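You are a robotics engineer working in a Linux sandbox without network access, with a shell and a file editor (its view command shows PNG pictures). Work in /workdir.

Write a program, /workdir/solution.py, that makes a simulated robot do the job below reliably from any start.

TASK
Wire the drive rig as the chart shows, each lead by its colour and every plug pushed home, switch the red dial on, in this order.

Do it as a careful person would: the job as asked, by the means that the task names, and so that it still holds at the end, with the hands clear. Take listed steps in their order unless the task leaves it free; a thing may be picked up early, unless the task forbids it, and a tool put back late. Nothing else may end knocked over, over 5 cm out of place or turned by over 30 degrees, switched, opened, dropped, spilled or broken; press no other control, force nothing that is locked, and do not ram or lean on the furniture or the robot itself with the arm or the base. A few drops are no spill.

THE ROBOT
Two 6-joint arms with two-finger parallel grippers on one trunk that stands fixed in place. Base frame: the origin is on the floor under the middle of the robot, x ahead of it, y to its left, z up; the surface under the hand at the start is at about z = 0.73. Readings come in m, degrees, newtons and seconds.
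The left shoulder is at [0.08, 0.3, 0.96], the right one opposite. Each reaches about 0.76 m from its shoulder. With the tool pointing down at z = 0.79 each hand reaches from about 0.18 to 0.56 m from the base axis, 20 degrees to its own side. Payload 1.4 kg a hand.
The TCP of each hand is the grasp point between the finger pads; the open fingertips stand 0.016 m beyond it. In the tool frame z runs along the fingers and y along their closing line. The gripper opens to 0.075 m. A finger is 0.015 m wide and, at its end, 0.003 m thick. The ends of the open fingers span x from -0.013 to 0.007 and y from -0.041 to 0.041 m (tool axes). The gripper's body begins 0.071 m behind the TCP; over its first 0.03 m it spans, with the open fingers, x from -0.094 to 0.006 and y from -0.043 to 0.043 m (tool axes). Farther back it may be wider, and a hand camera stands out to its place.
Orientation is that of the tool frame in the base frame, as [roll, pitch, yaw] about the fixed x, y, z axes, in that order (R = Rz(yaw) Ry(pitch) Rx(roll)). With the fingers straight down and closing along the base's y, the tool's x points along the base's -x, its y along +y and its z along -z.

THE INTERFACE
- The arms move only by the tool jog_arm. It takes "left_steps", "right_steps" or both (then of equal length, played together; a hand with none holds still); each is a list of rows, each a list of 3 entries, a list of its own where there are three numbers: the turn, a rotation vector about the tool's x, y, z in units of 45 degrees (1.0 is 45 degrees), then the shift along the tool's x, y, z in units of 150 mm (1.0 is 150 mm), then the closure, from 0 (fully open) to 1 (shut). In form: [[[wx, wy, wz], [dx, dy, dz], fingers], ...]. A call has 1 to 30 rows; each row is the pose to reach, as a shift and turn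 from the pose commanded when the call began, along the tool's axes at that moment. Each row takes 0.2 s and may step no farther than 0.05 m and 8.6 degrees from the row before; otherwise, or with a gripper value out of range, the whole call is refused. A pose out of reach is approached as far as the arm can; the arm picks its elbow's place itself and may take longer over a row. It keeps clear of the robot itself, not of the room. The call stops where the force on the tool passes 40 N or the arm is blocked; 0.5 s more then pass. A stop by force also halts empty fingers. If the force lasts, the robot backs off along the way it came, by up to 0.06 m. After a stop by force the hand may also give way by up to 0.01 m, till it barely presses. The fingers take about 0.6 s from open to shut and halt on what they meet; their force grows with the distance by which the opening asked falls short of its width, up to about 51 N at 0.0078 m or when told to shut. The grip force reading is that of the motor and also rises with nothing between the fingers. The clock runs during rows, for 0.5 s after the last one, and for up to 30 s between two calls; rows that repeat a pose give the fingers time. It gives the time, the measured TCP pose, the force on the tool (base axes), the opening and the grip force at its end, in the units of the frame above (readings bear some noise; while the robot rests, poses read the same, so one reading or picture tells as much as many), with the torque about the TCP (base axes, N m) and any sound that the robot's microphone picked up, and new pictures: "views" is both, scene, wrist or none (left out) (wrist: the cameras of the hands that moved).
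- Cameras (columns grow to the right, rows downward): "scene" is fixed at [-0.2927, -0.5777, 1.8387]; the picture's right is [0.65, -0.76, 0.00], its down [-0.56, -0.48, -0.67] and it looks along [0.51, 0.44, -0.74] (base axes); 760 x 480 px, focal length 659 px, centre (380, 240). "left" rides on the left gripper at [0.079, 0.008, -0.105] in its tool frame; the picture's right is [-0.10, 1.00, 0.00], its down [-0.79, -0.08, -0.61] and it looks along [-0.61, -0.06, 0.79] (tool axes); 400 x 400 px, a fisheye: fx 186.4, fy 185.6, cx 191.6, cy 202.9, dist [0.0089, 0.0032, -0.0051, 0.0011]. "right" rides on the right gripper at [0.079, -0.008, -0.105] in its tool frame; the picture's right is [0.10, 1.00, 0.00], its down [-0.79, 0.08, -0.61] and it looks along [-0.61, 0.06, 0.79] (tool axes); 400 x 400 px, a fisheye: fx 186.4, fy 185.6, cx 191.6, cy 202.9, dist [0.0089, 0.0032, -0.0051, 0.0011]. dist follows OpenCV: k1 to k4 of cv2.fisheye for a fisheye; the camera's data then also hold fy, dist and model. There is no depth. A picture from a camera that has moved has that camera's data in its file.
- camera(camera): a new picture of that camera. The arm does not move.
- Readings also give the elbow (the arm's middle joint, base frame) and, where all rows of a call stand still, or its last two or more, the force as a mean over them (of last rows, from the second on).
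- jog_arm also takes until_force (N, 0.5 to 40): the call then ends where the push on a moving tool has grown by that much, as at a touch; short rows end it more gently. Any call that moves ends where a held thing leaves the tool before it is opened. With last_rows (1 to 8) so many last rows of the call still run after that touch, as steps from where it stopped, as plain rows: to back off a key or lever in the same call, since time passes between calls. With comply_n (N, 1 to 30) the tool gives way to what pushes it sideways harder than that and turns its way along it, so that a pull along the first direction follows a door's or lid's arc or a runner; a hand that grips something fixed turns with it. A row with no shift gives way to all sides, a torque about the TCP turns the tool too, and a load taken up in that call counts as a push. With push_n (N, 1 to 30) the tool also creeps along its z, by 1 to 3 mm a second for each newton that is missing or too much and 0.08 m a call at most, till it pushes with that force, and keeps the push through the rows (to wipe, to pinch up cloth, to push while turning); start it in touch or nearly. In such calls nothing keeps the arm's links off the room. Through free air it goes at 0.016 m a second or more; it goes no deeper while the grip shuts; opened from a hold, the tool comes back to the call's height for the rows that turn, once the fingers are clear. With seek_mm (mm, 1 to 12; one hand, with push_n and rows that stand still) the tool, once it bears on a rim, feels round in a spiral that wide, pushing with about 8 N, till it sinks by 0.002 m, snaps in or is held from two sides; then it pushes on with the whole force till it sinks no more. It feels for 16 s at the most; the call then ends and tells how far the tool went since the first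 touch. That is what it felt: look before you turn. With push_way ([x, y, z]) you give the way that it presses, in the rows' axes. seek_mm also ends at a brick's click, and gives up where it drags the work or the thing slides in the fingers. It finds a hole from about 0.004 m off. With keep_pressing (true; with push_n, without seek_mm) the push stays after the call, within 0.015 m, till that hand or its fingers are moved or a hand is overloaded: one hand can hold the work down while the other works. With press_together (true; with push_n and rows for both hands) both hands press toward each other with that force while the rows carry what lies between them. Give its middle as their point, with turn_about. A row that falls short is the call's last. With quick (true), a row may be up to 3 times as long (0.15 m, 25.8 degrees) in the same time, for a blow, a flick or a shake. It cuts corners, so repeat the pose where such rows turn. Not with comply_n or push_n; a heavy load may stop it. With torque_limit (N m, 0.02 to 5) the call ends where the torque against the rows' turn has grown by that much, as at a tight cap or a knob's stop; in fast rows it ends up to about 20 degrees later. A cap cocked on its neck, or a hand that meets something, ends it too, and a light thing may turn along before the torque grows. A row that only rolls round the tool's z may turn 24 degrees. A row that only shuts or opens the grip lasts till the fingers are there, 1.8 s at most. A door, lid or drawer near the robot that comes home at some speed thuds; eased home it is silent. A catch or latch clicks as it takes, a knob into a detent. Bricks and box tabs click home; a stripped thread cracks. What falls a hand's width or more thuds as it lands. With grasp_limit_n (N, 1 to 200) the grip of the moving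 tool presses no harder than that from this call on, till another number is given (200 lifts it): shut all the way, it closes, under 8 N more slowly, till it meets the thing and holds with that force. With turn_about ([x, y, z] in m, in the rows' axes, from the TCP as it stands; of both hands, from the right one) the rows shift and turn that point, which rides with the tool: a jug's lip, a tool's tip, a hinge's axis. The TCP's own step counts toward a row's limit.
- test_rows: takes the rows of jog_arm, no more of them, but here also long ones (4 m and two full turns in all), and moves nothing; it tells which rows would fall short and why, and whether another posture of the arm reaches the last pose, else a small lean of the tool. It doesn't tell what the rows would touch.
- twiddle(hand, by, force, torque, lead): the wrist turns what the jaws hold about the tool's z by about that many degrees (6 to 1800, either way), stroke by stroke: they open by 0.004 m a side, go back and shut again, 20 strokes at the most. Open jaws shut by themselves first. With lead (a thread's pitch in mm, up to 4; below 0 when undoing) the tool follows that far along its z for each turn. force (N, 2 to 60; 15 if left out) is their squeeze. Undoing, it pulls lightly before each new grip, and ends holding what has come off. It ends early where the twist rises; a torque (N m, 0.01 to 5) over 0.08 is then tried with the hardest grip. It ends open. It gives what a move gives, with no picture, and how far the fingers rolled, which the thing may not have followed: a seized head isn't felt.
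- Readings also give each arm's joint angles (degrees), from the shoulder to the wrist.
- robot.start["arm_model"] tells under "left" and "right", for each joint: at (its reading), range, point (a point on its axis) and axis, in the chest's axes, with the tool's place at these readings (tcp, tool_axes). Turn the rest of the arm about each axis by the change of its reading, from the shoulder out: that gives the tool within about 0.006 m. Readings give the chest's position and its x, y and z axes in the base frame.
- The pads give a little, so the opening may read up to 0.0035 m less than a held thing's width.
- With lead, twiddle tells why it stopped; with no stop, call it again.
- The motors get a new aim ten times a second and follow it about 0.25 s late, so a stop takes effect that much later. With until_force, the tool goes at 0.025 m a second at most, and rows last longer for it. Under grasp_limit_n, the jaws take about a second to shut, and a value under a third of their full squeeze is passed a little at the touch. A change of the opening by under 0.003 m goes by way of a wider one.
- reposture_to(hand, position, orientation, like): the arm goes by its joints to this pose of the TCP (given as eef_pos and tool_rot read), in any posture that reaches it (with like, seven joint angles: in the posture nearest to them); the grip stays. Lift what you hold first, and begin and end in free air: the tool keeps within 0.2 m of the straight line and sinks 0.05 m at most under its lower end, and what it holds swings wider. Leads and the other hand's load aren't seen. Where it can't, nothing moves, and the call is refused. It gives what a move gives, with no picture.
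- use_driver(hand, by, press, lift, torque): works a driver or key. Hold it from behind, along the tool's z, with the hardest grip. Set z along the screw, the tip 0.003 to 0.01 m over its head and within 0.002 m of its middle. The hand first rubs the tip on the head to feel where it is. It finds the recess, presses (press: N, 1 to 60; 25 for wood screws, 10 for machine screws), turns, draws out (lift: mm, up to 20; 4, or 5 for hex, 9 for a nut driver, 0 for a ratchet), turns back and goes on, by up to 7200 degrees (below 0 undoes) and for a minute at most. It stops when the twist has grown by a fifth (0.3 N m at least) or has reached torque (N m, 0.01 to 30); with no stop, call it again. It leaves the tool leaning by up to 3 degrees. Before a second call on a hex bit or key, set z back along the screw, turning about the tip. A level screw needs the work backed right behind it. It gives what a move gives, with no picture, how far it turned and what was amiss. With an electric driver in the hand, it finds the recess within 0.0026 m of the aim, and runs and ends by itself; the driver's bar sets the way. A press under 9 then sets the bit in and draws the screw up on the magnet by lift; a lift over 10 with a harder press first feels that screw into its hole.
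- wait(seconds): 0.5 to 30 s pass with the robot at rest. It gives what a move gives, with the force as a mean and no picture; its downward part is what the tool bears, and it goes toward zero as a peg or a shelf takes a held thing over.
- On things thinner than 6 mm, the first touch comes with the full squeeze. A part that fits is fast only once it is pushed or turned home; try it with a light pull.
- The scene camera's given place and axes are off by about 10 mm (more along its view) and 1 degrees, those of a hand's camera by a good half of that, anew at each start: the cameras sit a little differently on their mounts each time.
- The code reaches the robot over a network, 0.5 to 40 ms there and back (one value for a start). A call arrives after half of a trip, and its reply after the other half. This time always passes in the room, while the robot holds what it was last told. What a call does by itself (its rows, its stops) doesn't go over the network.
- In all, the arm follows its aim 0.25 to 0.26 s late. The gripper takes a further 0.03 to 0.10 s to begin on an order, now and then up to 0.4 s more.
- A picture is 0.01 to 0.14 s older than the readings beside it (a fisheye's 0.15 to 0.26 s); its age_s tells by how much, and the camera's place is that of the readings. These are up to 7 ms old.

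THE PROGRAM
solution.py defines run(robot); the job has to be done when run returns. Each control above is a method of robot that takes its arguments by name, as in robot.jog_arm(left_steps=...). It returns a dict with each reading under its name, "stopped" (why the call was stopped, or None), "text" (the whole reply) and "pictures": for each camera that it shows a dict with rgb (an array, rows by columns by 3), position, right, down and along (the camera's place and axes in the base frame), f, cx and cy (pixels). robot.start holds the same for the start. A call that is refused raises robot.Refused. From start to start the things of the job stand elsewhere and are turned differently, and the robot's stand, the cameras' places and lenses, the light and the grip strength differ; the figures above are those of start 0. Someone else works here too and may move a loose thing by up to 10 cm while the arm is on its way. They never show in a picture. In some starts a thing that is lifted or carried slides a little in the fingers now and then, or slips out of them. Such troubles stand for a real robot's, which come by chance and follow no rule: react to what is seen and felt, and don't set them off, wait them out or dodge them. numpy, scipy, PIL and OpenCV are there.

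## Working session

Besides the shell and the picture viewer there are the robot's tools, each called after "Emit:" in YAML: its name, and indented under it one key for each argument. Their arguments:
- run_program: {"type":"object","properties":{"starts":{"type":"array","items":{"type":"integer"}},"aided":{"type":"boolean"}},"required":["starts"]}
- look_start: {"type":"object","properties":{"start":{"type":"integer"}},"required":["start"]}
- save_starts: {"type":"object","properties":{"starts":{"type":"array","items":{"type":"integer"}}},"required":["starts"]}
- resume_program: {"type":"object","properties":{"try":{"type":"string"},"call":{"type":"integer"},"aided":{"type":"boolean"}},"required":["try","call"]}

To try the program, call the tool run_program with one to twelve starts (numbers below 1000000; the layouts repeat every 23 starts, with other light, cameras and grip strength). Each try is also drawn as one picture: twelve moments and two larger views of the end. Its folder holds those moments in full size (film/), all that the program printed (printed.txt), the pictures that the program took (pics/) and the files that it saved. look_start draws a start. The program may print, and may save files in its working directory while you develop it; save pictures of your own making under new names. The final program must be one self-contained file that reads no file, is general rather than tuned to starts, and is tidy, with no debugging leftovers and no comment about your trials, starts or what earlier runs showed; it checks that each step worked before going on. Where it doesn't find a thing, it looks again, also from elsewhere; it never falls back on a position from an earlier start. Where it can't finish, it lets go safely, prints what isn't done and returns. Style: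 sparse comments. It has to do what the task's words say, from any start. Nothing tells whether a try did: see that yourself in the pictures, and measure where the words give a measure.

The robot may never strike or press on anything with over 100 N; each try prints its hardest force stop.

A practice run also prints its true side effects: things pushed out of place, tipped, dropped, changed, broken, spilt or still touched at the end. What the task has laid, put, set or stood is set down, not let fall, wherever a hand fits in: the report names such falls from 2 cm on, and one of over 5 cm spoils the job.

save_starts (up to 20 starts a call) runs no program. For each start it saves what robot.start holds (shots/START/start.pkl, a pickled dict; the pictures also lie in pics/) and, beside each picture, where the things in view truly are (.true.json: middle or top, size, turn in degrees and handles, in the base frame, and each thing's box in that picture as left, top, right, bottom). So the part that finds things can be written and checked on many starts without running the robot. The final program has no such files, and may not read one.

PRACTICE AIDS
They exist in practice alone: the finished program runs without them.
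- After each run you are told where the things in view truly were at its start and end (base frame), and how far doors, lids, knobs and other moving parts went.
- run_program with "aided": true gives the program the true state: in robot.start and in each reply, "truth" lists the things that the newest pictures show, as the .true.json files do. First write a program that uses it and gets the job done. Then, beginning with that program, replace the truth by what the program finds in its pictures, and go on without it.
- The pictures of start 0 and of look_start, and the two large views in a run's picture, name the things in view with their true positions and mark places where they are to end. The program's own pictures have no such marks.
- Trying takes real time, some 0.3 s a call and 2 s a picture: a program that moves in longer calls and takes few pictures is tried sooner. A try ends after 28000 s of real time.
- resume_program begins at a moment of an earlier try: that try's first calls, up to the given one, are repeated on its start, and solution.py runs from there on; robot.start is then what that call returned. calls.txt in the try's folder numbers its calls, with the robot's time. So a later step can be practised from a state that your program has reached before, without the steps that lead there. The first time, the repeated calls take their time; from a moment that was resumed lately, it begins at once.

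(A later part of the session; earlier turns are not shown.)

```bash
cd /workdir; for r in runs/013_*; do echo $r; grep "plan.*True\|TROUBLE\|pushed\|REPLY s\|rig" $r/trace.txt | cut -c1-110; done
```

```text
runs/013_start0
12 rig [483.0 4.8 738.0 0.0 0.0 0.6]
12   locate right [11.5 5.1 -2.0 -1.7 2.1 -1.9] sd [0.6 0.5 0.5 0.1 0.2 0.1] q 0.92
15 plan green [-58.0 98.9 7.5 0.6 -0.3 -2.5] -> [-60.0 130.9] True
30 plan green [-58.7 34.8 7.5 -1.0 -0.2 0.9] -> PORT 1 True
46 pushed PORT 1 (0, 0) 17 SNAP
53   locate right [0.6 0.1 -0.3 -0.1 0.3 0.0] sd [0.3 0.2 0.4 0.0 0.2 0.1] q 0.87
53 plan orange [-58.5 -98.7 7.5 -0.0 -0.1 0.3] -> [-60.0 -126.7] True
53 with right 27
55   locate right [-0.3 -0.1 -0.1 -0.1 0.2 -0.0] sd [0.4 0.2 0.3 0.0 0.2 0.1] q 0.88
57   locate right [1.1 0.2 0.6 -0.0 0.3 -0.0] sd [0.2 0.2 0.5 0.0 0.4 0.1] q 0.91
61   locate right [0.4 -0.3 0.1 0.0 0.0 0.0] sd [0.2 0.3 0.6 0.0 0.4 0.1] q 0.88
63   locate right [-0.7 1.9 0.4 0.0 0.3 0.2] sd [0.3 0.3 0.5 0.0 0.4 0.1] q 0.88
68   locate right [-0.1 -1.1 -0.8 0.1 -0.2 -0.1] sd [0.4 0.3 0.4 0.1 0.3 0.1] q 0.85
68 plan orange [-58.2 -34.3 7.5 1.0 -0.0 0.7] -> PORT 6 True
68 with right 27
70   locate right [-0.3 -0.9 -0.1 -0.2 -0.2 -0.0] sd [0.3 0.2 0.3 0.0 0.2 0.1] q 0.88
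72   locate right [0.4 -0.2 0.2 -0.1 0.1 -0.0] sd [0.2 0.2 0.5 0.0 0.4 0.1] q 0.94
76   locate right [0.1 -0.1 -0.0 0.1 0.1 0.1] sd [0.2 0.3 0.5 0.0 0.4 0.1] q 0.94
78   locate right [-0.6 2.2 0.3 0.1 0.2 0.2] sd [0.2 0.2 0.3 0.0 0.3 0.1] q 0.90
80   locate right [-0.3 -0.0 -0.3 -0.0 -0.0 -0.1] sd [0.2 0.2 0.3 0.0 0.3 0.1] q 0.87
82   locate right [0.1 0.3 0.1 -0.0 0.0 -0.0] sd [0.2 0.2 0.2 0.0 0.3 0.1] q 0.90
84 pushed PORT 6 (0, 0) 17 SNAP
88   locate right [0.2 -1.4 -0.2 0.0 -0.2 -0.1] sd [0.4 0.2 0.4 0.0 0.2 0.1] q 0.87
88 plan white [-58.8 -169.1 7.5 0.7 -0.0 -0.4] -> [-60.0 45.0] True
88 with right 27
90   locate right [-0.4 1.3 0.3 0.0 0.0 0.1] sd [0.4 0.3 0.4 0.1 0.2 0.1] q 0.85
92   locate right [-0.4 0.9 0.7 0.0 0.1 0.1] sd [0.3 0.3 0.5 0.1 0.4 0.1] q 0.87
96   locate right [0.3 -0.1 -0.5 -0.0 0.0 0.1] sd [0.3 0.3 0.6 0.0 0.4 0.1] q 0.81
98   locate right [-1.6 0.6 -0.6 -0.1 0.2 0.2] sd [0.2 0.3 0.5 0.0 0.4 0.1] q 0.93
103   locate right [0.4 -1.0 -0.4 -0.0 -0.2 -0.1] sd [0.3 0.3 0.3 0.0 0.2 0.1] q 0.90
105   locate right [-0.7 0.4 0.6 0.0 0.1 -0.0] sd [0.5 0.3 0.4 0.1 0.2 0.1] q 0.86
105 plan white [-59.5 -218.5 7.4 0.4 -0.8 -56.5] -> [-60.0 -20.0] True
105 with right 27
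107   locate right [0.1 -0.4 0.1 0.1 -0.1 0.0] sd [0.4 0.4 0.2 0.1 0.2 0.2] q 0.86
109   locate right [0.0 -0.7 0.5 0.2 0.2 0.3] sd [0.4 0.3 0.2 0.1 0.2 0.2] q 0.79
112   locate right [0.3 -0.0 -0.8 0.1 -0.1 0.3] sd [0.5 0.4 0.3 0.2 0.2 0.3] q 0.79
114   locate right [-0.6 0.8 -0.1 -0.1 -0.1 0.0] sd [0.2 0.2 0.5 0.0 0.4 0.1] q 0.93
119   locate right [-0.4 -0.1 -0.5 0.0 -0.2 0.0] sd [0.3 0.3 0.4 0.0 0.2 0.1] q 0.88
122 plan yellow [-58.7 169.1 7.6 1.0 -0.4 0.4] -> [-60.0 201.1] True
139 plan white [-60.6 43.6 7.5 0.9 -0.1 25.5] -> Z MOTOR True
157 pushed Z MOTOR (0, 0) 17 SNAP
164   locate right [0.4 -0.8 0.4 0.0 -0.1 -0.0] sd [0.3 0.2 0.3 0.0 0.2 0.1] q 0.87
164 plan white [-56.4 -15.6 7.5 -1.2 0.7 -30.6] -> PORT 2 True
183 pushed PORT 2 (0, 0) 17 SNAP
187 plan yellow [-59.2 201.0 7.5 -0.4 0.1 8.6] -> [-60.0 -40.0] True
204 plan yellow [-60.9 -38.2 7.5 0.8 -0.1 -27.5] -> [-60.0 -55.0] True
204 with right 27
207   locate right [0.0 -0.0 0.1 0.0 0.0 0.1] sd [0.3 0.3 0.3 0.1 0.2 0.1] q 0.87
209   locate right [-0.5 0.8 0.1 -0.1 0.2 0.2] sd [0.3 0.3 0.5 0.1 0.4 0.1] q 0.85
213   locate right [-0.0 0.2 -0.0 0.0 0.1 0.0] sd [0.3 0.3 0.6 0.1 0.5 0.1] q 0.79
215   locate right [-0.5 1.3 -0.1 -0.0 0.1 0.0] sd [0.2 0.3 0.5 0.0 0.4 0.1] q 0.86
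220   locate right [0.2 -1.9 0.1 0.0 -0.2 -0.1] sd [0.3 0.2 0.4 0.0 0.2 0.1] q 0.85
223 plan yellow [-62.4 223.2 7.5 0.1 -0.4 49.3] -> PORT 4 True
241 pushed PORT 4 (0, 0) 17 SNAP
245 plan yellow [-63.0 -56.1 7.4 -3.3 0.1 -11.5] -> DOOR SWITCH True
245 with right 27
248   locate right [0.0 0.1 0.1 -0.0 -0.0 0.1] sd [0.3 0.2 0.4 0.0 0.2 0.1] q 0.83
250   locate right [0.0 0.6 0.0 -0.1 0.2 -0.0] sd [0.2 0.3 0.5 0.0 0.4 0.1] q 0.87
254   locate right [-0.6 0.6 -0.2 -0.1 0.1 0.1] sd [0.2 0.3 0.6 0.0 0.4 0.1] q 0.82
256   locate right [-0.6 0.6 1.0 0.2 0.6 0.2] sd [0.4 0.3 0.3 0.1 0.3 0.1] q 0.85
258   locate right [0.0 0.1 0.2 -0.0 0.3 0.0] sd [0.4 0.2 0.3 0.1 0.3 0.1] q 0.86
260   locate right [0.4 -0.1 0.1 0.1 0.2 0.0] sd [0.4 0.2 0.3 0.1 0.3 0.1] q 0.85
262   locate right [-0.5 -0.1 -0.1 -0.1 -0.0 -0.1] sd [0.4 0.2 0.3 0.1 0.3 0.1] q 0.84
264   locate right [0.2 -0.9 -0.1 0.0 -0.0 -0.1] sd [0.4 0.2 0.3 0.1 0.3 0.1] q 0.84
266 pushed DOOR SWITCH (0, 0) 17 SNAP
270   locate right [1.0 -0.5 -0.8 -0.1 -0.3 -0.2] sd [0.5 0.4 0.4 0.1 0.2 0.1] q 0.82
270 plan blue [-59.4 -303.1 7.5 -0.3 -0.0 -0.4] -> PORT 5 True
270 with right 27
272   locate right [-0.5 0.0 0.4 0.1 -0.4 0.1] sd [0.8 0.4 0.5 0.1 0.3 0.2] q 0.85
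274   locate right [-0.2 -0.4 -0.1 0.0 -0.1 0.0] sd [0.8 0.4 0.4 0.1 0.3 0.2] q 0.90
277   locate right [-0.9 0.1 -0.1 -0.1 -0.2 -0.2] sd [0.8 0.4 0.3 0.1 0.2 0.2] q 0.78
279   locate right [-1.0 0.8 -0.1 -0.1 0.0 0.1] sd [0.2 0.2 0.4 0.0 0.3 0.1] q 0.86
281   locate right [-0.1 -0.1 0.5 -0.0 -0.0 -0.0] sd [0.2 0.2 0.3 0.0 0.3 0.1] q 0.83
283   locate right [0.1 0.2 -0.5 0.0 -0.0 0.0] sd [0.2 0.2 0.3 0.0 0.3 0.1] q 0.85
285 pushed PORT 5 (0, 0) 17 SNAP
289   locate right [-0.3 -1.0 -0.2 0.1 -0.2 -0.1] sd [0.4 0.3 0.4 0.1 0.3 0.1] q 0.84
291   locate right [0.2 0.2 -0.1 0.1 -0.2 -0.0] sd [0.9 0.3 0.7 0.1 0.3 0.2] q 0.85
291 plan blue [-73.6 -328.5 7.5 0.7 2.6 -61.5] -> SHUTTER True
291 with right 27
293   locate right [-1.3 -0.0 -0.4 -0.1 -0.4 -0.2] sd [0.6 0.5 0.3 0.2 0.2 0.2] q 0.86
295   locate right [0.7 0.4 -0.5 -0.4 -0.0 -0.4] sd [0.5 0.4 0.2 0.2 0.2 0.2] q 0.81
300   locate right [0.7 0.6 -0.3 -0.2 -0.0 -0.1] sd [0.5 0.4 0.2 0.2 0.2 0.3] q 0.79
302   locate right [-0.9 1.3 1.5 0.1 0.3 0.1] sd [0.3 0.3 0.4 0.1 0.3 0.1] q 0.81
304   locate right [0.1 -1.4 -0.3 -0.0 0.5 -0.1] sd [0.3 0.2 0.3 0.1 0.3 0.1] q 0.78
306 pushed SHUTTER (0, 0) 17 SNAP
310   locate right [-0.2 -0.8 -0.4 0.0 -0.3 -0.2] sd [0.4 0.3 0.4 0.1 0.3 0.1] q 0.78
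313 plan red [-59.9 303.1 7.5 0.7 -0.1 -0.0] -> [-60.0 200.0] True
330 plan red [-58.6 365.2 7.4 -4.0 0.1 17.0] -> [-60.0 260.0] True
346 plan red [-58.4 198.6 7.5 -1.8 -0.2 -16.1] -> PORT 3 True
364 pushed PORT 3 (0, 0) 17 SNAP
370 plan red [-57.6 251.4 7.5 -0.9 -0.3 51.5] -> Y MOTOR True
385 pushed Y MOTOR (0, 0) 17 SNAP
392   locate right [-0.3 -0.1 0.4 0.0 -0.1 0.1] sd [0.4 0.3 0.4 0.1 0.3 0.1] q 0.81
392 plan orange [-59.5 -127.4 7.5 -1.3 -0.3 0.1] -> LAMP True
392 with right 27
394   locate right [-0.3 0.6 -0.3 -0.0 -0.0 0.1] sd [0.4 0.4 0.4 0.1 0.3 0.1] q 0.79
396   locate right [-0.7 0.4 0.5 0.1 0.5 0.3] sd [0.3 0.4 0.5 0.1 0.4 0.1] q 0.82
400   locate right [0.3 0.0 -0.0 -0.2 0.1 -0.3] sd [0.4 0.5 0.6 0.1 0.4 0.1] q 0.65
402   locate right [-1.1 0.7 0.7 0.1 0.1 0.1] sd [0.7 0.4 0.4 0.1 0.3 0.2] q 0.84
404   locate right [-0.2 -1.1 0.2 -0.1 -0.0 -0.3] sd [0.7 0.4 0.4 0.1 0.3 0.2] q 0.83
406   locate right [0.2 -1.1 0.0 0.0 -0.0 -0.0] sd [0.6 0.3 0.3 0.1 0.3 0.2] q 0.85
408   locate right [-0.1 0.3 0.0 -0.0 0.1 0.0] sd [0.6 0.3 0.3 0.1 0.3 0.2] q 0.86
410 pushed LAMP (0, 0) 17 SNAP
414   locate right [-0.9 0.8 -0.1 0.0 -0.3 -0.0] sd [0.8 0.4 0.5 0.1 0.3 0.2] q 0.79
417 plan green [-59.8 130.8 7.5 0.1 -0.0 -1.0] -> X MOTOR True
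435 pushed X MOTOR (0, 0) 17 SNAP
runs/013_start2
12 rig [483.3 -50.1 738.0 0.0 0.0 -0.6]
12   locate right [9.5 3.9 -1.5 -1.6 1.4 -1.4] sd [0.6 0.5 0.6 0.1 0.3 0.1] q 0.91
15   locate right [1.0 -0.3 0.3 -0.3 0.5 -0.0] sd [0.4 0.3 0.5 0.1 0.3 0.1] q 0.83
18 plan green [-59.0 99.1 7.5 -1.3 -0.2 -0.6] -> [-60.0 131.1] True
33 plan green [-59.0 35.2 7.5 -2.1 -0.3 1.0] -> PORT 1 True
51 pushed PORT 1 (0, 0) 17 SNAP
58   locate right [-0.5 0.6 0.5 0.0 0.2 0.1] sd [0.4 0.2 0.4 0.0 0.3 0.1] q 0.81
58 plan orange [-58.4 -98.9 7.5 -1.5 -0.1 -0.8] -> [-60.0 -126.9] True
58 with right 27
60   locate right [-0.3 0.5 -0.1 0.1 -0.0 0.1] sd [0.4 0.2 0.4 0.0 0.3 0.1] q 0.83
62   locate right [0.1 0.3 0.5 -0.0 0.4 0.1] sd [0.2 0.2 0.5 0.0 0.4 0.1] q 0.90
66   locate right [-0.2 0.3 0.2 -0.0 0.1 0.0] sd [0.2 0.3 0.6 0.0 0.4 0.1] q 0.87
68   locate right [-0.4 0.9 0.8 0.1 0.2 0.0] sd [0.3 0.2 0.5 0.0 0.4 0.1] q 0.86
73   locate right [-0.1 -0.9 -0.4 0.1 -0.1 -0.1] sd [0.4 0.3 0.4 0.1 0.3 0.1] q 0.81
73 plan orange [-58.2 -34.1 7.5 1.0 -0.2 0.6] -> PORT 6 True
73 with right 27
75   locate right [0.9 -1.2 -0.7 -0.2 -0.0 -0.1] sd [0.3 0.2 0.3 0.0 0.3 0.1] q 0.84
77   locate right [1.8 1.0 1.3 0.1 -0.2 0.3] sd [0.2 0.2 0.5 0.0 0.4 0.1] q 0.93
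80   locate right [-1.3 -1.0 -1.4 -0.2 0.3 -0.2] sd [0.2 0.3 0.5 0.0 0.4 0.1] q 0.95
82   locate right [-0.5 1.4 0.4 0.0 0.1 0.1] sd [0.2 0.2 0.3 0.0 0.3 0.1] q 0.88
84   locate right [0.0 0.1 -0.5 -0.0 0.2 -0.0] sd [0.2 0.2 0.3 0.0 0.3 0.1] q 0.88
86   locate right [-0.1 0.2 0.1 0.0 0.1 0.0] sd [0.2 0.2 0.2 0.0 0.3 0.1] q 0.86
88 pushed PORT 6 (0, 0) 17 SNAP
92   locate right [0.3 -1.2 -0.0 -0.0 -0.1 -0.2] sd [0.4 0.2 0.4 0.1 0.3 0.1] q 0.81
92 plan white [-58.3 -169.0 7.5 0.4 0.3 -0.6] -> [-60.0 45.0] True
92 with right 27
94   locate right [-0.2 1.3 1.4 0.2 0.1 0.0] sd [0.4 0.3 0.4 0.1 0.3 0.1] q 0.82
96   locate right [-0.5 0.6 -0.0 0.0 -0.0 0.1] sd [0.3 0.3 0.5 0.1 0.4 0.1] q 0.85
100   locate right [-0.2 -0.7 -0.5 -0.1 -0.0 -0.2] sd [0.3 0.3 0.6 0.0 0.4 0.1] q 0.80
102   locate right [-1.5 -0.3 -0.9 -0.3 0.3 0.1] sd [0.2 0.3 0.5 0.0 0.4 0.1] q 0.92
107   locate right [1.2 -0.9 -0.7 -0.0 -0.2 -0.1] sd [0.3 0.3 0.3 0.0 0.2 0.1] q 0.88
109   locate right [-1.0 0.1 0.7 0.0 0.0 -0.1] sd [0.5 0.3 0.4 0.1 0.3 0.1] q 0.85
109 plan white [-58.6 -219.2 7.5 -0.3 -1.0 -56.0] -> [-60.0 -20.0] True
109 with right 27
111   locate right [-0.7 0.5 -0.3 0.4 -0.0 -0.1] sd [0.4 0.4 0.2 0.1 0.2 0.2] q 0.88
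113   locate right [-0.1 0.1 0.2 0.1 0.2 0.3] sd [0.4 0.3 0.2 0.1 0.2 0.2] q 0.83
117   locate right [0.4 0.5 -1.1 -0.1 -0.3 0.0] sd [0.4 0.4 0.3 0.2 0.2 0.3] q 0.87
119   locate right [-0.4 0.6 -0.4 -0.1 -0.0 0.1] sd [0.2 0.2 0.5 0.0 0.4 0.1] q 0.94
124   locate right [0.4 -1.1 -0.2 0.0 -0.0 -0.1] sd [0.3 0.2 0.4 0.0 0.2 0.1] q 0.85
127 plan yellow [-58.9 169.1 7.5 -0.6 -0.4 -0.8] -> [-60.0 197.1] True
145   locate right [0.3 -0.2 -0.0 -0.1 -0.1 -0.1] sd [0.3 0.2 0.3 0.0 0.2 0.1] q 0.87
145 plan white [-59.7 43.0 7.5 -0.2 -0.1 23.7] -> Z MOTOR True
166 pushed Z MOTOR (0, 0) 17 SNAP
173   locate right [-0.4 0.2 0.1 -0.0 -0.0 0.0] sd [0.3 0.3 0.4 0.0 0.2 0.1] q 0.82
173 plan white [-54.1 -15.3 7.5 -0.8 0.3 -31.2] -> PORT 2 True
173 with right 27
175   locate right [-0.2 -0.1 -0.2 -0.0 -0.0 -0.0] sd [0.3 0.2 0.3 0.1 0.2 0.1] q 0.84
177   locate right [0.5 -0.1 -0.1 -0.0 0.1 0.2] sd [0.3 0.2 0.5 0.1 0.4 0.1] q 0.87
181   locate right [0.4 -0.7 -0.1 -0.0 0.1 -0.0] sd [0.3 0.2 0.5 0.1 0.5 0.1] q 0.82
183   locate right [-1.0 0.6 0.3 -0.1 0.1 0.0] sd [0.2 0.2 0.3 0.0 0.3 0.1] q 0.93
185   locate right [-0.2 0.2 -0.1 -0.1 0.0 -0.0] sd [0.2 0.2 0.2 0.0 0.3 0.1] q 0.90
187   locate right [0.2 0.1 0.2 -0.0 0.0 -0.0] sd [0.2 0.2 0.2 0.0 0.3 0.1] q 0.88
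189   locate right [0.0 0.0 0.0 0.0 -0.1 0.0] sd [0.2 0.2 0.2 0.0 0.3 0.1] q 0.90
191   locate right [-0.2 -0.1 -0.2 0.1 -0.0 -0.0] sd [0.2 0.2 0.2 0.0 0.3 0.1] q 0.90
193 pushed PORT 2 (0, 0) 17 SNAP
197   locate right [0.9 -1.2 -0.5 -0.0 -0.1 -0.1] sd [0.3 0.3 0.3 0.0 0.2 0.1] q 0.87
200 plan yellow [-58.7 195.6 7.5 -0.1 -0.3 1.5] -> [-60.0 -60.0] True
217 plan yellow [-66.1 220.6 7.4 -0.9 -0.9 51.2] -> PORT 4 True
237 pushed PORT 4 (0, 0) 17 SNAP
241 plan yellow [-63.3 -59.4 7.4 -3.6 0.2 -16.4] -> DOOR SWITCH True
241 with right 27
244   locate right [-0.2 -0.3 0.1 0.0 0.1 0.0] sd [0.3 0.3 0.4 0.1 0.3 0.1] q 0.80
246   locate right [-0.6 0.9 -0.0 -0.1 0.2 0.1] sd [0.3 0.3 0.5 0.1 0.4 0.1] q 0.82
250   locate right [-0.1 0.3 -0.2 -0.0 0.1 0.1] sd [0.3 0.4 0.6 0.1 0.4 0.1] q 0.79
252   locate right [-1.1 -0.3 1.2 0.3 0.5 0.2] sd [0.4 0.3 0.3 0.1 0.3 0.1] q 0.82
254   locate right [0.1 0.3 -0.1 -0.1 0.2 0.0] sd [0.4 0.2 0.3 0.1 0.3 0.1] q 0.80
256   locate right [0.0 -0.1 0.1 0.1 0.1 0.2] sd [0.4 0.3 0.3 0.1 0.3 0.1] q 0.86
258   locate right [-0.1 0.2 0.2 -0.0 0.0 0.0] sd [0.4 0.2 0.3 0.1 0.3 0.1] q 0.85
260   locate right [0.1 -0.4 -0.4 -0.0 -0.0 -0.1] sd [0.4 0.2 0.3 0.1 0.3 0.1] q 0.84
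262 pushed DOOR SWITCH (0, 0) 17 SNAP
266   locate right [-0.4 -0.2 -0.6 -0.0 -0.3 -0.3] sd [0.5 0.3 0.4 0.1 0.3 0.1] q 0.79
266 plan blue [-59.1 -303.0 7.5 -1.6 -0.3 0.8] -> PORT 5 True
266 with right 27
268   locate right [-0.3 -0.1 0.1 0.1 -0.3 0.1] sd [0.8 0.4 0.4 0.1 0.3 0.2] q 0.85
270   locate right [-0.3 -1.0 0.9 0.1 -0.1 -0.0] sd [0.8 0.4 0.4 0.1 0.3 0.2] q 0.91
274   locate right [-0.4 -0.5 -0.8 -0.2 -0.3 -0.2] sd [0.8 0.4 0.4 0.1 0.3 0.2] q 0.75
276   locate right [-0.7 0.4 -0.5 -0.0 0.1 0.1] sd [0.2 0.2 0.4 0.0 0.3 0.1] q 0.85
278   locate right [-0.1 0.5 0.6 -0.0 -0.0 0.0] sd [0.2 0.2 0.3 0.0 0.3 0.1] q 0.81
280   locate right [-0.0 -0.3 0.1 -0.1 -0.0 -0.1] sd [0.2 0.2 0.3 0.0 0.3 0.1] q 0.81
282   locate right [0.1 -0.1 -0.1 -0.0 -0.0 -0.0] sd [0.2 0.2 0.3 0.0 0.3 0.1] q 0.81
284 pushed PORT 5 (0, 0) 17 SNAP
288   locate right [-0.1 -1.3 -0.8 0.1 -0.2 -0.2] sd [0.4 0.2 0.4 0.0 0.3 0.1] q 0.80
290   locate right [0.4 0.0 -0.4 0.1 -0.4 -0.0] sd [0.9 0.3 0.7 0.1 0.3 0.2] q 0.83
290 plan blue [-72.6 -330.2 7.5 0.6 2.4 -62.1] -> SHUTTER True
290 with right 27
292   locate right [-2.0 0.1 -0.7 0.1 -0.6 -0.3] sd [0.5 0.5 0.3 0.2 0.2 0.2] q 0.85
294   locate right [0.8 0.4 -0.9 -0.3 -0.1 -0.3] sd [0.5 0.4 0.2 0.2 0.2 0.3] q 0.82
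298   locate right [-0.0 -0.4 0.6 -0.2 0.0 -0.4] sd [0.6 0.6 0.3 0.2 0.2 0.4] q 0.85
300   locate right [-1.2 0.9 1.0 0.0 0.4 0.1] sd [0.3 0.3 0.4 0.1 0.3 0.1] q 0.79
302   locate right [0.1 -0.0 0.0 0.1 0.1 0.2] sd [0.3 0.2 0.3 0.1 0.3 0.1] q 0.80
304 pushed SHUTTER (0, 0) 17 SNAP
308   locate right [0.2 -1.0 0.1 -0.0 -0.1 -0.3] sd [0.5 0.3 0.4 0.1 0.3 0.1] q 0.75
311 plan red [-60.2 303.2 7.4 -0.9 -0.1 -0.6] -> [-60.0 200.0] True
328 plan red [-58.9 365.1 7.4 -3.2 0.4 16.5] -> [-60.0 260.0] True
343 plan red [-59.1 200.0 7.5 -4.1 -0.5 -16.9] -> PORT 3 True
363 pushed PORT 3 (0, 0) 17 [6.5 -0.2 -0.0 0.2 0.6 -0.6]
365 pushed PORT 3 (0, 0) 22 [6.3 -0.1 0.0 0.6 0.8 -0.6]
366 pushed PORT 3 (0, 0) 26 SNAP
372 plan red [-54.7 249.8 7.4 -1.5 0.1 50.9] -> Y MOTOR True
390 pushed Y MOTOR (0, 0) 17 SNAP
397   locate right [-17.0 -2.4 1.0 0.2 0.7 1.1] sd [0.6 0.4 0.6 0.1 0.3 0.1] q 0.71
397 plan orange [-58.8 -124.8 7.6 -2.0 -0.6 0.7] -> LAMP True
397 with right 27
399   locate right [-2.3 2.2 -0.1 -0.1 -0.3 0.2] sd [0.4 0.4 0.4 0.1 0.3 0.1] q 0.75
401   locate right [-6.3 -1.0 0.9 0.1 0.4 0.4] sd [0.4 0.4 0.6 0.1 0.4 0.1] q 0.77
405   locate right [-2.8 -0.3 -0.6 -0.1 -0.1 -0.0] sd [0.4 0.4 0.8 0.1 0.5 0.1] q 0.68
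407   locate right [-11.2 -3.1 0.3 0.4 0.9 1.2] sd [1.0 0.5 0.5 0.1 0.4 0.2] q 0.78
409   locate right [-2.2 0.1 0.0 -0.0 0.0 -0.1] sd [0.8 0.4 0.5 0.1 0.4 0.2] q 0.72
411   locate right [-1.3 0.5 0.5 -0.1 -0.2 -0.2] sd [0.7 0.4 0.4 0.1 0.4 0.2] q 0.76
413 pushed LAMP (0, 0) 17 SNAP
417   locate right [-4.4 -0.3 -0.5 0.2 0.1 0.6] sd [0.9 0.5 0.5 0.1 0.3 0.2] q 0.78
< truncated lines 221-222 >
...R (0, 0) 17 SNAP
runs/013_start3
12 rig [475.5 -53.4 738.0 0.0 0.0 -2.2]
12   locate right [-5.5 3.8 2.6 -0.6 -0.9 -0.7] sd [0.6 0.5 0.6 0.1 0.3 0.1] q 0.91
15   locate right [-0.9 -2.1 -0.3 -0.4 -0.2 -0.0] sd [0.4 0.3 0.5 0.0 0.3 0.1] q 0.88
18 plan green [-59.0 99.1 7.4 -0.9 -0.3 0.7] -> [-60.0 131.1] True
33 plan green [-59.0 35.2 7.4 -2.0 0.2 0.3] -> PORT 1 True
53 pushed PORT 1 (0, 0) 17 SNAP
60   locate right [-1.3 -0.8 0.9 0.1 -0.3 0.2] sd [0.4 0.2 0.4 0.0 0.3 0.1] q 0.87
60 plan orange [-58.8 -98.8 7.5 1.4 -0.6 0.3] -> [-60.0 -126.8] True
60 with right 27
62   locate right [-0.2 0.3 -0.8 -0.1 0.1 -0.2] sd [0.3 0.2 0.4 0.0 0.2 0.1] q 0.91
64   locate right [-0.2 -0.4 0.7 -0.0 0.3 0.0] sd [0.2 0.2 0.5 0.0 0.4 0.1] q 0.91
68   locate right [0.2 -0.2 -0.2 0.0 0.0 -0.0] sd [0.2 0.3 0.6 0.0 0.4 0.1] q 0.88
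70   locate right [-1.2 1.2 0.5 -0.0 0.1 0.2] sd [0.3 0.3 0.5 0.0 0.4 0.1] q 0.88
75   locate right [-0.5 -0.6 -0.2 0.1 -0.2 -0.0] sd [0.4 0.3 0.4 0.1 0.2 0.1] q 0.88
75 plan orange [-58.4 -34.5 7.5 0.8 0.1 0.5] -> PORT 6 True
75 with right 27
77   locate right [1.7 -0.4 -0.7 -0.2 0.0 -0.0] sd [0.3 0.2 0.3 0.0 0.2 0.1] q 0.90
79   locate right [0.8 0.1 0.1 0.1 0.0 0.1] sd [0.2 0.2 0.5 0.0 0.4 0.1] q 0.95
83   locate right [-0.3 -0.7 -0.9 -0.2 0.0 -0.2] sd [0.2 0.3 0.5 0.0 0.4 0.1] q 0.93
85   locate right [-1.1 1.0 0.2 0.1 0.1 0.2] sd [0.2 0.2 0.4 0.0 0.3 0.1] q 0.89
87   locate right [-0.2 -0.1 -0.2 -0.0 0.1 -0.1] sd [0.2 0.2 0.3 0.0 0.3 0.1] q 0.88
89   locate right [-0.2 -0.0 -0.0 0.1 -0.0 0.0] sd [0.2 0.2 0.2 0.0 0.3 0.1] q 0.88
91   locate right [-0.2 0.0 -0.1 -0.0 -0.1 0.1] sd [0.2 0.2 0.2 0.0 0.3 0.1] q 0.88
93 pushed PORT 6 (0, 0) 17 SNAP
97   locate right [0.3 -0.7 0.2 -0.0 -0.0 -0.2] sd [0.4 0.2 0.4 0.0 0.2 0.1] q 0.88
97 plan white [-58.6 -168.9 7.5 0.4 -0.2 -0.2] -> [-60.0 45.0] True
97 with right 27
99   locate right [-0.8 1.2 1.0 0.0 0.0 0.2] sd [0.4 0.3 0.4 0.1 0.3 0.1] q 0.89
101   locate right [-0.5 -0.1 -0.2 -0.0 -0.1 -0.0] sd [0.3 0.2 0.5 0.0 0.4 0.1] q 0.88
105   locate right [-0.1 -0.3 -0.0 0.0 -0.1 -0.1] sd [0.4 0.3 0.6 0.0 0.4 0.1] q 0.82
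107   locate right [-0.2 0.7 -1.3 -0.1 0.2 0.0] sd [0.2 0.3 0.5 0.0 0.4 0.1] q 0.93
112   locate right [0.3 0.4 -0.4 0.1 -0.0 0.1] sd [0.3 0.2 0.3 0.0 0.2 0.1] q 0.91
114   locate right [-0.9 0.1 0.4 0.0 -0.0 -0.1] sd [0.5 0.3 0.3 0.1 0.2 0.1] q 0.88
114 plan white [-59.9 -218.1 7.4 0.7 0.1 -53.3] -> [-60.0 -20.0] True
114 with right 27
116   locate right [-1.1 -0.6 -0.6 0.6 0.3 -0.1] sd [0.4 0.4 0.2 0.1 0.2 0.2] q 0.91
118   locate right [-0.4 -0.5 0.3 0.3 0.2 0.3] sd [0.4 0.3 0.2 0.1 0.2 0.2] q 0.84
122   locate right [0.6 -0.2 -0.7 -0.1 -0.1 -0.1] sd [0.4 0.3 0.3 0.1 0.2 0.3] q 0.83
124   locate right [-0.6 0.4 -0.2 -0.2 -0.0 0.1] sd [0.2 0.2 0.5 0.0 0.4 0.1] q 0.93
129   locate right [0.3 -0.7 -0.2 0.0 -0.1 -0.1] sd [0.3 0.2 0.4 0.0 0.2 0.1] q 0.91
132 plan yellow [-58.9 169.2 7.5 0.7 -0.2 -0.4] -> [-60.0 197.2] True
150   locate right [0.7 -0.2 -0.2 -0.1 -0.0 -0.0] sd [0.3 0.2 0.3 0.0 0.2 0.1] q 0.91
150 plan white [-61.0 44.5 7.4 -1.0 0.7 24.0] -> Z MOTOR True
167 pushed Z MOTOR (0, 0) 17 SNAP
174   locate right [-0.4 -0.1 -0.0 -0.0 -0.1 0.1] sd [0.3 0.2 0.3 0.0 0.2 0.1] q 0.88
174 plan white [-56.4 -19.0 7.4 -0.5 0.3 -31.3] -> PORT 2 True
174 with right 27
176   locate right [0.3 0.0 -0.4 0.0 0.1 0.0] sd [0.3 0.2 0.3 0.1 0.2 0.1] q 0.89
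178   locate right [0.1 -0.4 0.2 -0.1 0.2 0.1] sd [0.3 0.2 0.5 0.1 0.4 0.1] q 0.88
182   locate right [0.4 -0.2 -0.5 -0.1 0.1 -0.1] sd [0.3 0.2 0.5 0.1 0.4 0.1] q 0.85
184   locate right [-0.8 0.7 -0.2 -0.1 -0.2 0.0] sd [0.2 0.2 0.3 0.0 0.3 0.1] q 0.91
186   locate right [-0.2 0.1 0.0 -0.0 -0.1 0.0] sd [0.2 0.2 0.3 0.0 0.3 0.1] q 0.91
188   locate right [0.0 -0.0 -0.2 -0.0 -0.0 0.0] sd [0.2 0.2 0.2 0.0 0.3 0.1] q 0.91
190   locate right [-0.0 -0.2 -0.0 0.0 -0.1 0.0] sd [0.2 0.2 0.2 0.0 0.3 0.1] q 0.90
192 pushed PORT 2 (0, 0) 17 SNAP
196   locate right [0.8 -0.7 -0.3 -0.1 0.0 -0.2] sd [0.3 0.3 0.3 0.0 0.2 0.1] q 0.90
199 plan yellow [-58.8 196.2 7.5 -1.1 -0.3 3.2] -> [-60.0 -60.0] True
216 plan yellow [-60.9 224.5 7.4 -1.3 -0.1 48.5] -> PORT 4 True
232 pushed PORT 4 (0, 0) 17 SNAP
236 plan yellow [-62.4 -59.6 7.5 -3.2 0.2 -12.8] -> DOOR SWITCH True
236 with right 27
239   locate right [-0.3 0.0 -0.2 0.1 -0.1 0.0] sd [0.3 0.3 0.4 0.0 0.2 0.1] q 0.87
241   locate right [0.1 -0.1 0.1 -0.0 0.1 -0.0] sd [0.2 0.3 0.5 0.0 0.4 0.1] q 0.86
245   locate right [-0.1 -0.0 -0.2 0.0 0.1 0.1] sd [0.2 0.3 0.6 0.0 0.4 0.1] q 0.81
247   locate right [-1.4 0.6 0.7 0.2 0.5 0.2] sd [0.4 0.3 0.3 0.1 0.3 0.1] q 0.84
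249   locate right [0.1 -0.2 0.0 -0.1 0.1 0.0] sd [0.4 0.2 0.3 0.1 0.3 0.1] q 0.86
251 pushed DOOR SWITCH (0, 0) 17 SNAP
255   locate right [-0.6 -0.9 0.5 0.1 -0.1 -0.2] sd [0.6 0.4 0.4 0.1 0.3 0.1] q 0.85
255 plan blue [-59.5 -303.0 7.5 -0.9 -0.4 0.3] -> PORT 5 True
255 with right 27
257   locate right [-0.0 0.1 -0.2 0.1 -0.1 0.1] sd [0.8 0.4 0.5 0.1 0.3 0.2] q 0.88
259   locate right [-0.6 -0.0 -0.1 0.0 -0.2 0.1] sd [0.8 0.4 0.4 0.1 0.3 0.2] q 0.94
263   locate right [-0.6 -0.3 -0.1 -0.1 -0.3 -0.3] sd [0.8 0.4 0.3 0.1 0.2 0.2] q 0.77
265   locate right [-1.0 0.9 0.0 -0.1 -0.1 0.1] sd [0.2 0.2 0.4 0.0 0.3 0.1] q 0.84
267   locate right [-0.1 -0.4 0.0 0.0 0.1 0.0] sd [0.2 0.2 0.3 0.0 0.3 0.1] q 0.85
269   locate right [0.3 -0.2 0.2 -0.0 -0.1 -0.0] sd [0.2 0.2 0.3 0.0 0.3 0.1] q 0.85
271   locate right [-0.1 0.1 -0.2 -0.0 0.1 -0.1] sd [0.2 0.2 0.3 0.0 0.3 0.1] q 0.84
273   locate right [0.0 0.3 0.3 -0.0 0.1 0.1] sd [0.2 0.2 0.3 0.0 0.3 0.1] q 0.85
275 pushed PORT 5 (0, 0) 17 SNAP
279   locate right [0.4 -1.1 -0.4 -0.0 -0.0 -0.2] sd [0.4 0.2 0.4 0.0 0.2 0.1] q 0.84
281   locate right [-0.3 -0.2 -0.1 0.2 -0.2 0.0] sd [0.9 0.3 0.7 0.1 0.3 0.2] q 0.89
281 plan blue [-70.4 -329.2 7.5 -0.2 1.7 -62.1] -> SHUTTER True
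281 with right 27
283   locate right [-1.9 0.4 -0.5 0.1 -0.4 -0.1] sd [0.6 0.5 0.3 0.2 0.2 0.2] q 0.91
285   locate right [0.7 0.9 -0.8 -0.4 -0.0 -0.3] sd [0.5 0.4 0.2 0.2 0.2 0.2] q 0.80
289   locate right [0.4 -0.3 0.1 -0.1 -0.0 -0.2] sd [0.7 0.6 0.3 0.2 0.2 0.4] q 0.76
291   locate right [-1.0 0.7 1.1 0.0 0.4 0.1] sd [0.3 0.2 0.4 0.1 0.3 0.1] q 0.87
293   locate right [-0.2 -0.2 0.0 0.1 0.4 -0.0] sd [0.3 0.2 0.3 0.1 0.3 0.1] q 0.84
295 pushed SHUTTER (0, 0) 17 SNAP
299   locate right [0.6 -1.6 -0.5 -0.0 -0.3 -0.1] sd [0.4 0.3 0.4 0.1 0.3 0.1] q 0.82
302 plan red [-59.8 303.2 7.5 -0.7 -0.4 0.4] -> [-60.0 200.0] True
318 plan red [-59.4 365.4 7.4 -3.8 0.3 9.3] -> [-60.0 260.0] True
333 plan red [-58.8 200.1 7.5 -4.2 -0.8 -18.7] -> PORT 3 True
351 pushed PORT 3 (0, 0) 17 SNAP
357 plan red [-55.1 250.8 7.4 -1.8 0.0 50.3] -> Y MOTOR True
373 pushed Y MOTOR (0, 0) 17 SNAP
380   locate right [-0.7 -0.0 0.3 0.1 -0.0 0.1] sd [0.4 0.4 0.4 0.1 0.3 0.1] q 0.82
380 plan orange [-60.6 -127.6 7.5 -0.3 -0.2 -0.2] -> LAMP True
380 with right 27
382   locate right [-0.4 0.8 -0.0 -0.0 -0.0 0.1] sd [0.4 0.4 0.4 0.1 0.3 0.1] q 0.83
384   locate right [-0.0 0.1 0.6 0.0 0.3 0.1] sd [0.4 0.4 0.6 0.1 0.4 0.1] q 0.82
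388   locate right [-0.4 0.4 -0.2 -0.1 0.1 0.0] sd [0.4 0.4 0.6 0.1 0.4 0.1] q 0.69
390   locate right [-1.4 -1.3 0.3 0.1 -0.1 -0.2] sd [0.7 0.4 0.4 0.1 0.3 0.2] q 0.89
392   locate right [-0.2 0.2 0.6 0.0 0.0 0.0] sd [0.6 0.3 0.3 0.1 0.3 0.2] q 0.87
394   locate right [-0.3 -0.3 0.0 -0.1 0.1 -0.0] sd [0.7 0.3 0.3 0.1 0.3 0.2] q 0.85
396 pushed LAMP (0, 0) 17 SNAP
400   locate right [-0.5 1.2 -0.2 0.0 -0.1 0.0] sd [0.8 0.4 0.5 0.1 0.3 0.2] q 0.84
403 plan green [-60.0 131.6 7.4 -2.4 -0.3 0.4] -> X MOTOR True
417 pushed X MOTOR (0, 0) 17 SNAP
runs/013_start4
12 rig [463.2 -2.1 738.0 0.0 0.0 0.3]
12   locate right [3.7 -1.1 0.3 0.1 0.6 -0.4] sd [0.6 0.4 0.4 0.1 0.2 0.1] q 0.91
15 plan green [-59.0 99.0 7.4 -1.4 -0.1 -0.7] -> [-60.0 131.0] True
30 plan green [-58.9 35.1 7.4 -1.7 -0.6 1.2] -> PORT 1 True
46 pushed PORT 1 (0, 0) 17 SNAP
53   locate right [-0.8 -0.4 0.3 -0.0 0.3 0.1] sd [0.4 0.2 0.4 0.0 0.3 0.1] q 0.87
53 plan orange [-58.6 -98.7 7.5 0.3 -0.1 -0.6] -> [-60.0 -126.7] True
53 with right 27
55   locate right [0.3 -0.1 -0.2 0.1 -0.1 -0.1] sd [0.3 0.2 0.4 0.0 0.2 0.1] q 0.87
57   locate right [-0.3 0.3 0.2 -0.1 0.2 0.2] sd [0.2 0.2 0.5 0.0 0.4 0.1] q 0.91
61   locate right [-0.5 0.7 0.1 0.0 -0.0 0.1] sd [0.2 0.2 0.6 0.0 0.4 0.1] q 0.89
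63   locate right [0.1 0.2 0.0 0.1 0.1 0.0] sd [0.3 0.2 0.5 0.0 0.4 0.1] q 0.89
68   locate right [-0.5 0.9 0.1 0.0 -0.0 0.1] sd [0.4 0.3 0.4 0.1 0.2 0.1] q 0.86
68 plan orange [-58.4 -34.5 7.5 0.0 0.0 0.3] -> PORT 6 True
68 with right 27
70   locate right [0.3 -1.5 -1.0 -0.2 -0.0 -0.2] sd [0.3 0.2 0.3 0.0 0.2 0.1] q 0.87
72   locate right [0.2 -0.5 -0.2 -0.1 0.1 -0.1] sd [0.2 0.2 0.5 0.0 0.4 0.1] q 0.94
76   locate right [-0.3 0.2 -0.6 0.0 -0.1 0.1] sd [0.2 0.3 0.5 0.0 0.4 0.1] q 0.94
78   locate right [-0.4 1.5 0.8 0.0 0.1 0.2] sd [0.2 0.2 0.3 0.0 0.3 0.1] q 0.90
80   locate right [-0.4 0.2 -0.3 0.0 0.1 -0.0] sd [0.2 0.2 0.3 0.0 0.3 0.1] q 0.87
82   locate right [0.1 0.1 0.2 -0.0 -0.1 0.0] sd [0.2 0.2 0.2 0.0 0.3 0.1] q 0.87
84   locate right [-0.0 -0.2 -0.1 0.1 0.0 -0.0] sd [0.2 0.2 0.3 0.0 0.3 0.1] q 0.88
86   locate right [0.0 -0.0 0.2 -0.0 0.2 0.1] sd [0.2 0.2 0.3 0.0 0.3 0.1] q 0.87
88 pushed PORT 6 (0, 0) 17 SNAP
92   locate right [0.6 -1.0 -0.1 -0.1 -0.2 -0.2] sd [0.4 0.2 0.4 0.0 0.2 0.1] q 0.85
92 plan white [-58.5 -168.9 7.4 0.4 0.6 -1.0] -> [-60.0 45.0] True
92 with right 27
94   locate right [0.1 0.3 0.8 0.1 0.2 -0.0] sd [0.4 0.3 0.4 0.1 0.3 0.1] q 0.84
96   locate right [-0.0 0.3 0.3 -0.0 0.1 0.0] sd [0.3 0.3 0.5 0.1 0.4 0.1] q 0.88
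100   locate right [-0.4 0.1 -0.3 -0.0 -0.0 0.0] sd [0.3 0.3 0.6 0.0 0.4 0.1] q 0.81
102   locate right [-0.8 -0.1 -0.6 -0.1 0.0 -0.0] sd [0.2 0.3 0.5 0.0 0.4 0.1] q 0.93
107   locate right [0.0 0.5 -0.5 -0.0 -0.1 0.0] sd [0.3 0.3 0.3 0.0 0.2 0.1] q 0.90
109   locate right [-0.2 -0.4 0.6 -0.3 -0.0 -0.1] sd [0.5 0.3 0.3 0.1 0.2 0.1] q 0.89
109 plan white [-62.9 -219.9 7.5 0.2 -1.1 -56.1] -> [-60.0 -20.0] True
109 with right 27
111   locate right [0.5 -0.9 -0.0 0.4 -0.1 -0.1] sd [0.4 0.4 0.2 0.1 0.2 0.2] q 0.87
113   locate right [0.3 -0.6 0.1 0.2 0.0 0.2] sd [0.4 0.4 0.3 0.1 0.2 0.2] q 0.83
117   locate right [0.6 0.1 -0.9 -0.2 -0.2 -0.1] sd [0.4 0.4 0.3 0.2 0.2 0.3] q 0.85
119   locate right [-0.5 0.5 -0.2 -0.1 -0.0 0.0] sd [0.2 0.2 0.5 0.0 0.4 0.1] q 0.93
124   locate right [0.3 -0.7 -0.2 0.1 -0.1 -0.0] sd [0.3 0.2 0.3 0.0 0.2 0.1] q 0.88
127 plan yellow [-59.0 169.2 7.6 -0.8 -0.4 -0.5] -> [-60.0 197.2] True
144 plan white [-60.4 44.5 7.5 0.2 -0.3 26.1] -> Z MOTOR True
160 pushed Z MOTOR (0, 0) 17 SNAP
167   locate right [0.2 -0.4 0.2 0.0 -0.1 -0.1] sd [0.3 0.2 0.3 0.0 0.2 0.1] q 0.87
167 plan white [-55.0 -17.9 7.4 -0.5 0.5 -32.0] -> PORT 2 True
184 pushed PORT 2 (0, 0) 17 SNAP
188 plan yellow [-57.9 196.7 7.4 -0.4 0.6 7.6] -> [-60.0 -40.0] True
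205 plan yellow [-60.1 -41.9 7.5 -0.2 -0.0 -31.8] -> [-60.0 -60.0] True
205 with right 27
208   locate right [0.6 -0.3 0.5 0.1 0.3 0.0] sd [0.3 0.3 0.3 0.1 0.2 0.1] q 0.87
210   locate right [-0.5 -0.5 0.6 -0.1 0.3 0.2] sd [0.3 0.3 0.5 0.1 0.4 0.1] q 0.89
214   locate right [-0.5 0.9 -0.2 -0.1 -0.0 0.0] sd [0.4 0.3 0.6 0.1 0.5 0.1] q 0.79
216   locate right [-1.0 0.6 -0.6 -0.1 0.1 0.1] sd [0.2 0.2 0.5 0.0 0.4 0.1] q 0.87
221   locate right [0.2 0.0 0.2 0.1 -0.0 0.1] sd [0.3 0.2 0.4 0.0 0.2 0.1] q 0.86
224 plan yellow [-65.2 221.0 7.5 -0.9 -0.2 49.6] -> PORT 4 True
240 pushed PORT 4 (0, 0) 17 SNAP
244 plan yellow [-65.1 -59.5 7.5 -2.1 -0.2 -14.7] -> DOOR SWITCH True
244 with right 27
247   locate right [0.4 -0.8 -0.0 0.0 -0.2 -0.2] sd [0.3 0.3 0.4 0.0 0.3 0.1] q 0.81
249   locate right [0.2 -0.2 0.0 -0.1 0.2 -0.1] sd [0.2 0.3 0.5 0.1 0.4 0.1] q 0.84
253   locate right [-0.1 -0.2 -0.0 0.0 -0.0 0.0] sd [0.3 0.4 0.6 0.1 0.4 0.1] q 0.82
255   locate right [-0.9 0.5 1.1 0.3 0.5 0.2] sd [0.4 0.3 0.3 0.1 0.3 0.1] q 0.83
257   locate right [0.3 -0.1 -0.1 0.0 0.4 0.1] sd [0.3 0.2 0.2 0.1 0.3 0.1] q 0.88
259   locate right [0.2 -0.1 0.1 -0.0 0.0 0.1] sd [0.4 0.2 0.3 0.1 0.3 0.1] q 0.85
261   locate right [-0.0 -0.1 0.5 -0.0 0.0 -0.0] sd [0.4 0.2 0.3 0.1 0.3 0.1] q 0.87
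263 pushed DOOR SWITCH (0, 0) 17 SNAP
267   locate right [-0.0 -1.2 -0.1 0.0 -0.3 -0.3] sd [0.5 0.3 0.3 0.1 0.2 0.1] q 0.84
267 plan blue [-59.3 -303.0 7.5 -1.0 0.0 -0.8] -> PORT 5 True
267 with right 27
269   locate right [-0.4 0.2 -0.4 0.1 -0.4 0.1] sd [0.7 0.4 0.4 0.1 0.3 0.2] q 0.86
271   locate right [0.0 0.0 0.0 0.1 0.0 0.1] sd [0.7 0.4 0.4 0.1 0.3 0.2] q 0.90
275   locate right [-0.3 -0.0 -0.3 -0.1 -0.3 -0.2] sd [0.8 0.4 0.3 0.1 0.2 0.2] q 0.79
277   locate right [-1.2 0.8 -0.2 -0.1 -0.1 0.1] sd [0.2 0.2 0.4 0.0 0.3 0.1] q 0.86
279   locate right [0.4 -0.1 0.2 0.0 -0.0 -0.0] sd [0.2 0.2 0.3 0.0 0.3 0.1] q 0.81
281   locate right [-0.4 0.1 0.0 -0.0 0.1 0.1] sd [0.2 0.2 0.3 0.0 0.3 0.1] q 0.83
283 pushed PORT 5 (0, 0) 17 SNAP
287   locate right [0.6 -1.4 -0.3 -0.0 -0.1 -0.2] sd [0.3 0.2 0.3 0.0 0.2 0.1] q 0.83
289   locate right [0.4 -0.3 -0.3 0.2 -0.2 0.1] sd [0.9 0.3 0.7 0.1 0.3 0.2] q 0.88
289 plan blue [-73.2 -331.5 7.6 0.1 -0.3 -65.7] -> SHUTTER True
289 with right 27
291   locate right [-1.1 0.8 -0.2 0.0 -0.3 -0.3] sd [0.5 0.5 0.2 0.2 0.2 0.2] q 0.92
293   locate right [0.8 1.4 -0.9 -0.4 -0.1 -0.3] sd [0.5 0.4 0.2 0.2 0.2 0.3] q 0.83
297   locate right [0.0 0.0 0.0 0.0 0.0 0.0] sd [1.8 1.8 1.7 0.6 0.6 0.6] q 0.00
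299   locate right [-1.2 0.2 0.7 0.1 0.4 0.1] sd [0.3 0.3 0.4 0.1 0.3 0.1] q 0.80
301   locate right [0.3 0.0 0.1 0.0 0.4 0.0] sd [0.3 0.2 0.3 0.1 0.3 0.1] q 0.80
303   locate right [-0.4 0.9 -0.3 -0.0 0.1 0.1] sd [0.3 0.2 0.3 0.1 0.3 0.1] q 0.80
305 pushed SHUTTER (0, 0) 17 SNAP
309   locate right [0.2 -1.4 0.1 -0.1 -0.3 -0.3] sd [0.4 0.3 0.4 0.1 0.3 0.1] q 0.81
312 plan red [-59.8 303.2 7.5 -0.3 -0.6 0.2] -> [-60.0 200.0] True
329 plan red [-58.9 364.9 7.4 -4.3 0.3 15.6] -> [-60.0 260.0] True
344 plan red [-59.5 199.7 7.5 -3.8 -0.5 -17.6] -> PORT 3 True
362 pushed PORT 3 (0, 0) 17 SNAP
368 plan red [-55.6 251.6 7.5 -1.0 -0.3 50.7] -> Y MOTOR True
384 pushed Y MOTOR (0, 0) 17 SNAP
391   locate right [-0.4 -0.4 0.3 0.0 -0.1 0.1] sd [0.4 0.3 0.4 0.1 0.3 0.1] q 0.79
391 plan orange [-59.9 -125.1 7.5 -0.5 -0.4 1.5] -> LAMP True
391 with right 27
393   locate right [-0.1 0.4 0.1 -0.0 0.1 0.0] sd [0.4 0.3 0.4 0.1 0.3 0.1] q 0.79
395   locate right [-0.5 0.1 0.2 0.1 0.3 0.2] sd [0.3 0.3 0.5 0.1 0.4 0.1] q 0.84
399   locate right [0.8 -1.0 -0.5 -0.1 -0.0 -0.2] sd [0.4 0.4 0.7 0.1 0.5 0.1] q 0.66
401   locate right [-1.2 -0.2 0.6 0.2 0.0 -0.0] sd [0.7 0.3 0.4 0.1 0.3 0.2] q 0.84
403   locate right [0.1 -0.4 0.1 -0.1 0.1 -0.1] sd [0.6 0.3 0.3 0.1 0.3 0.2] q 0.83
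405   locate right [-0.1 -0.1 0.3 0.0 0.2 0.0] sd [0.6 0.3 0.4 0.1 0.3 0.2] q 0.78
407 pushed LAMP (0, 0) 17 SNAP
411   locate right [-0.8 0.6 -0.1 0.0 -0.2 0.0] sd [0.7 0.4 0.5 0.1 0.3 0.2] q 0.84
414 plan green [-59.3 131.6 7.5 -1.0 -0.6 -0.2] -> X MOTOR True
435 pushed X MOTOR (0, 0) 17 [-4.2 0.6 -4.4 -0.4 1.6 -0.1]
445 pushed X MOTOR (0, 0.8) 17 SNAP
```

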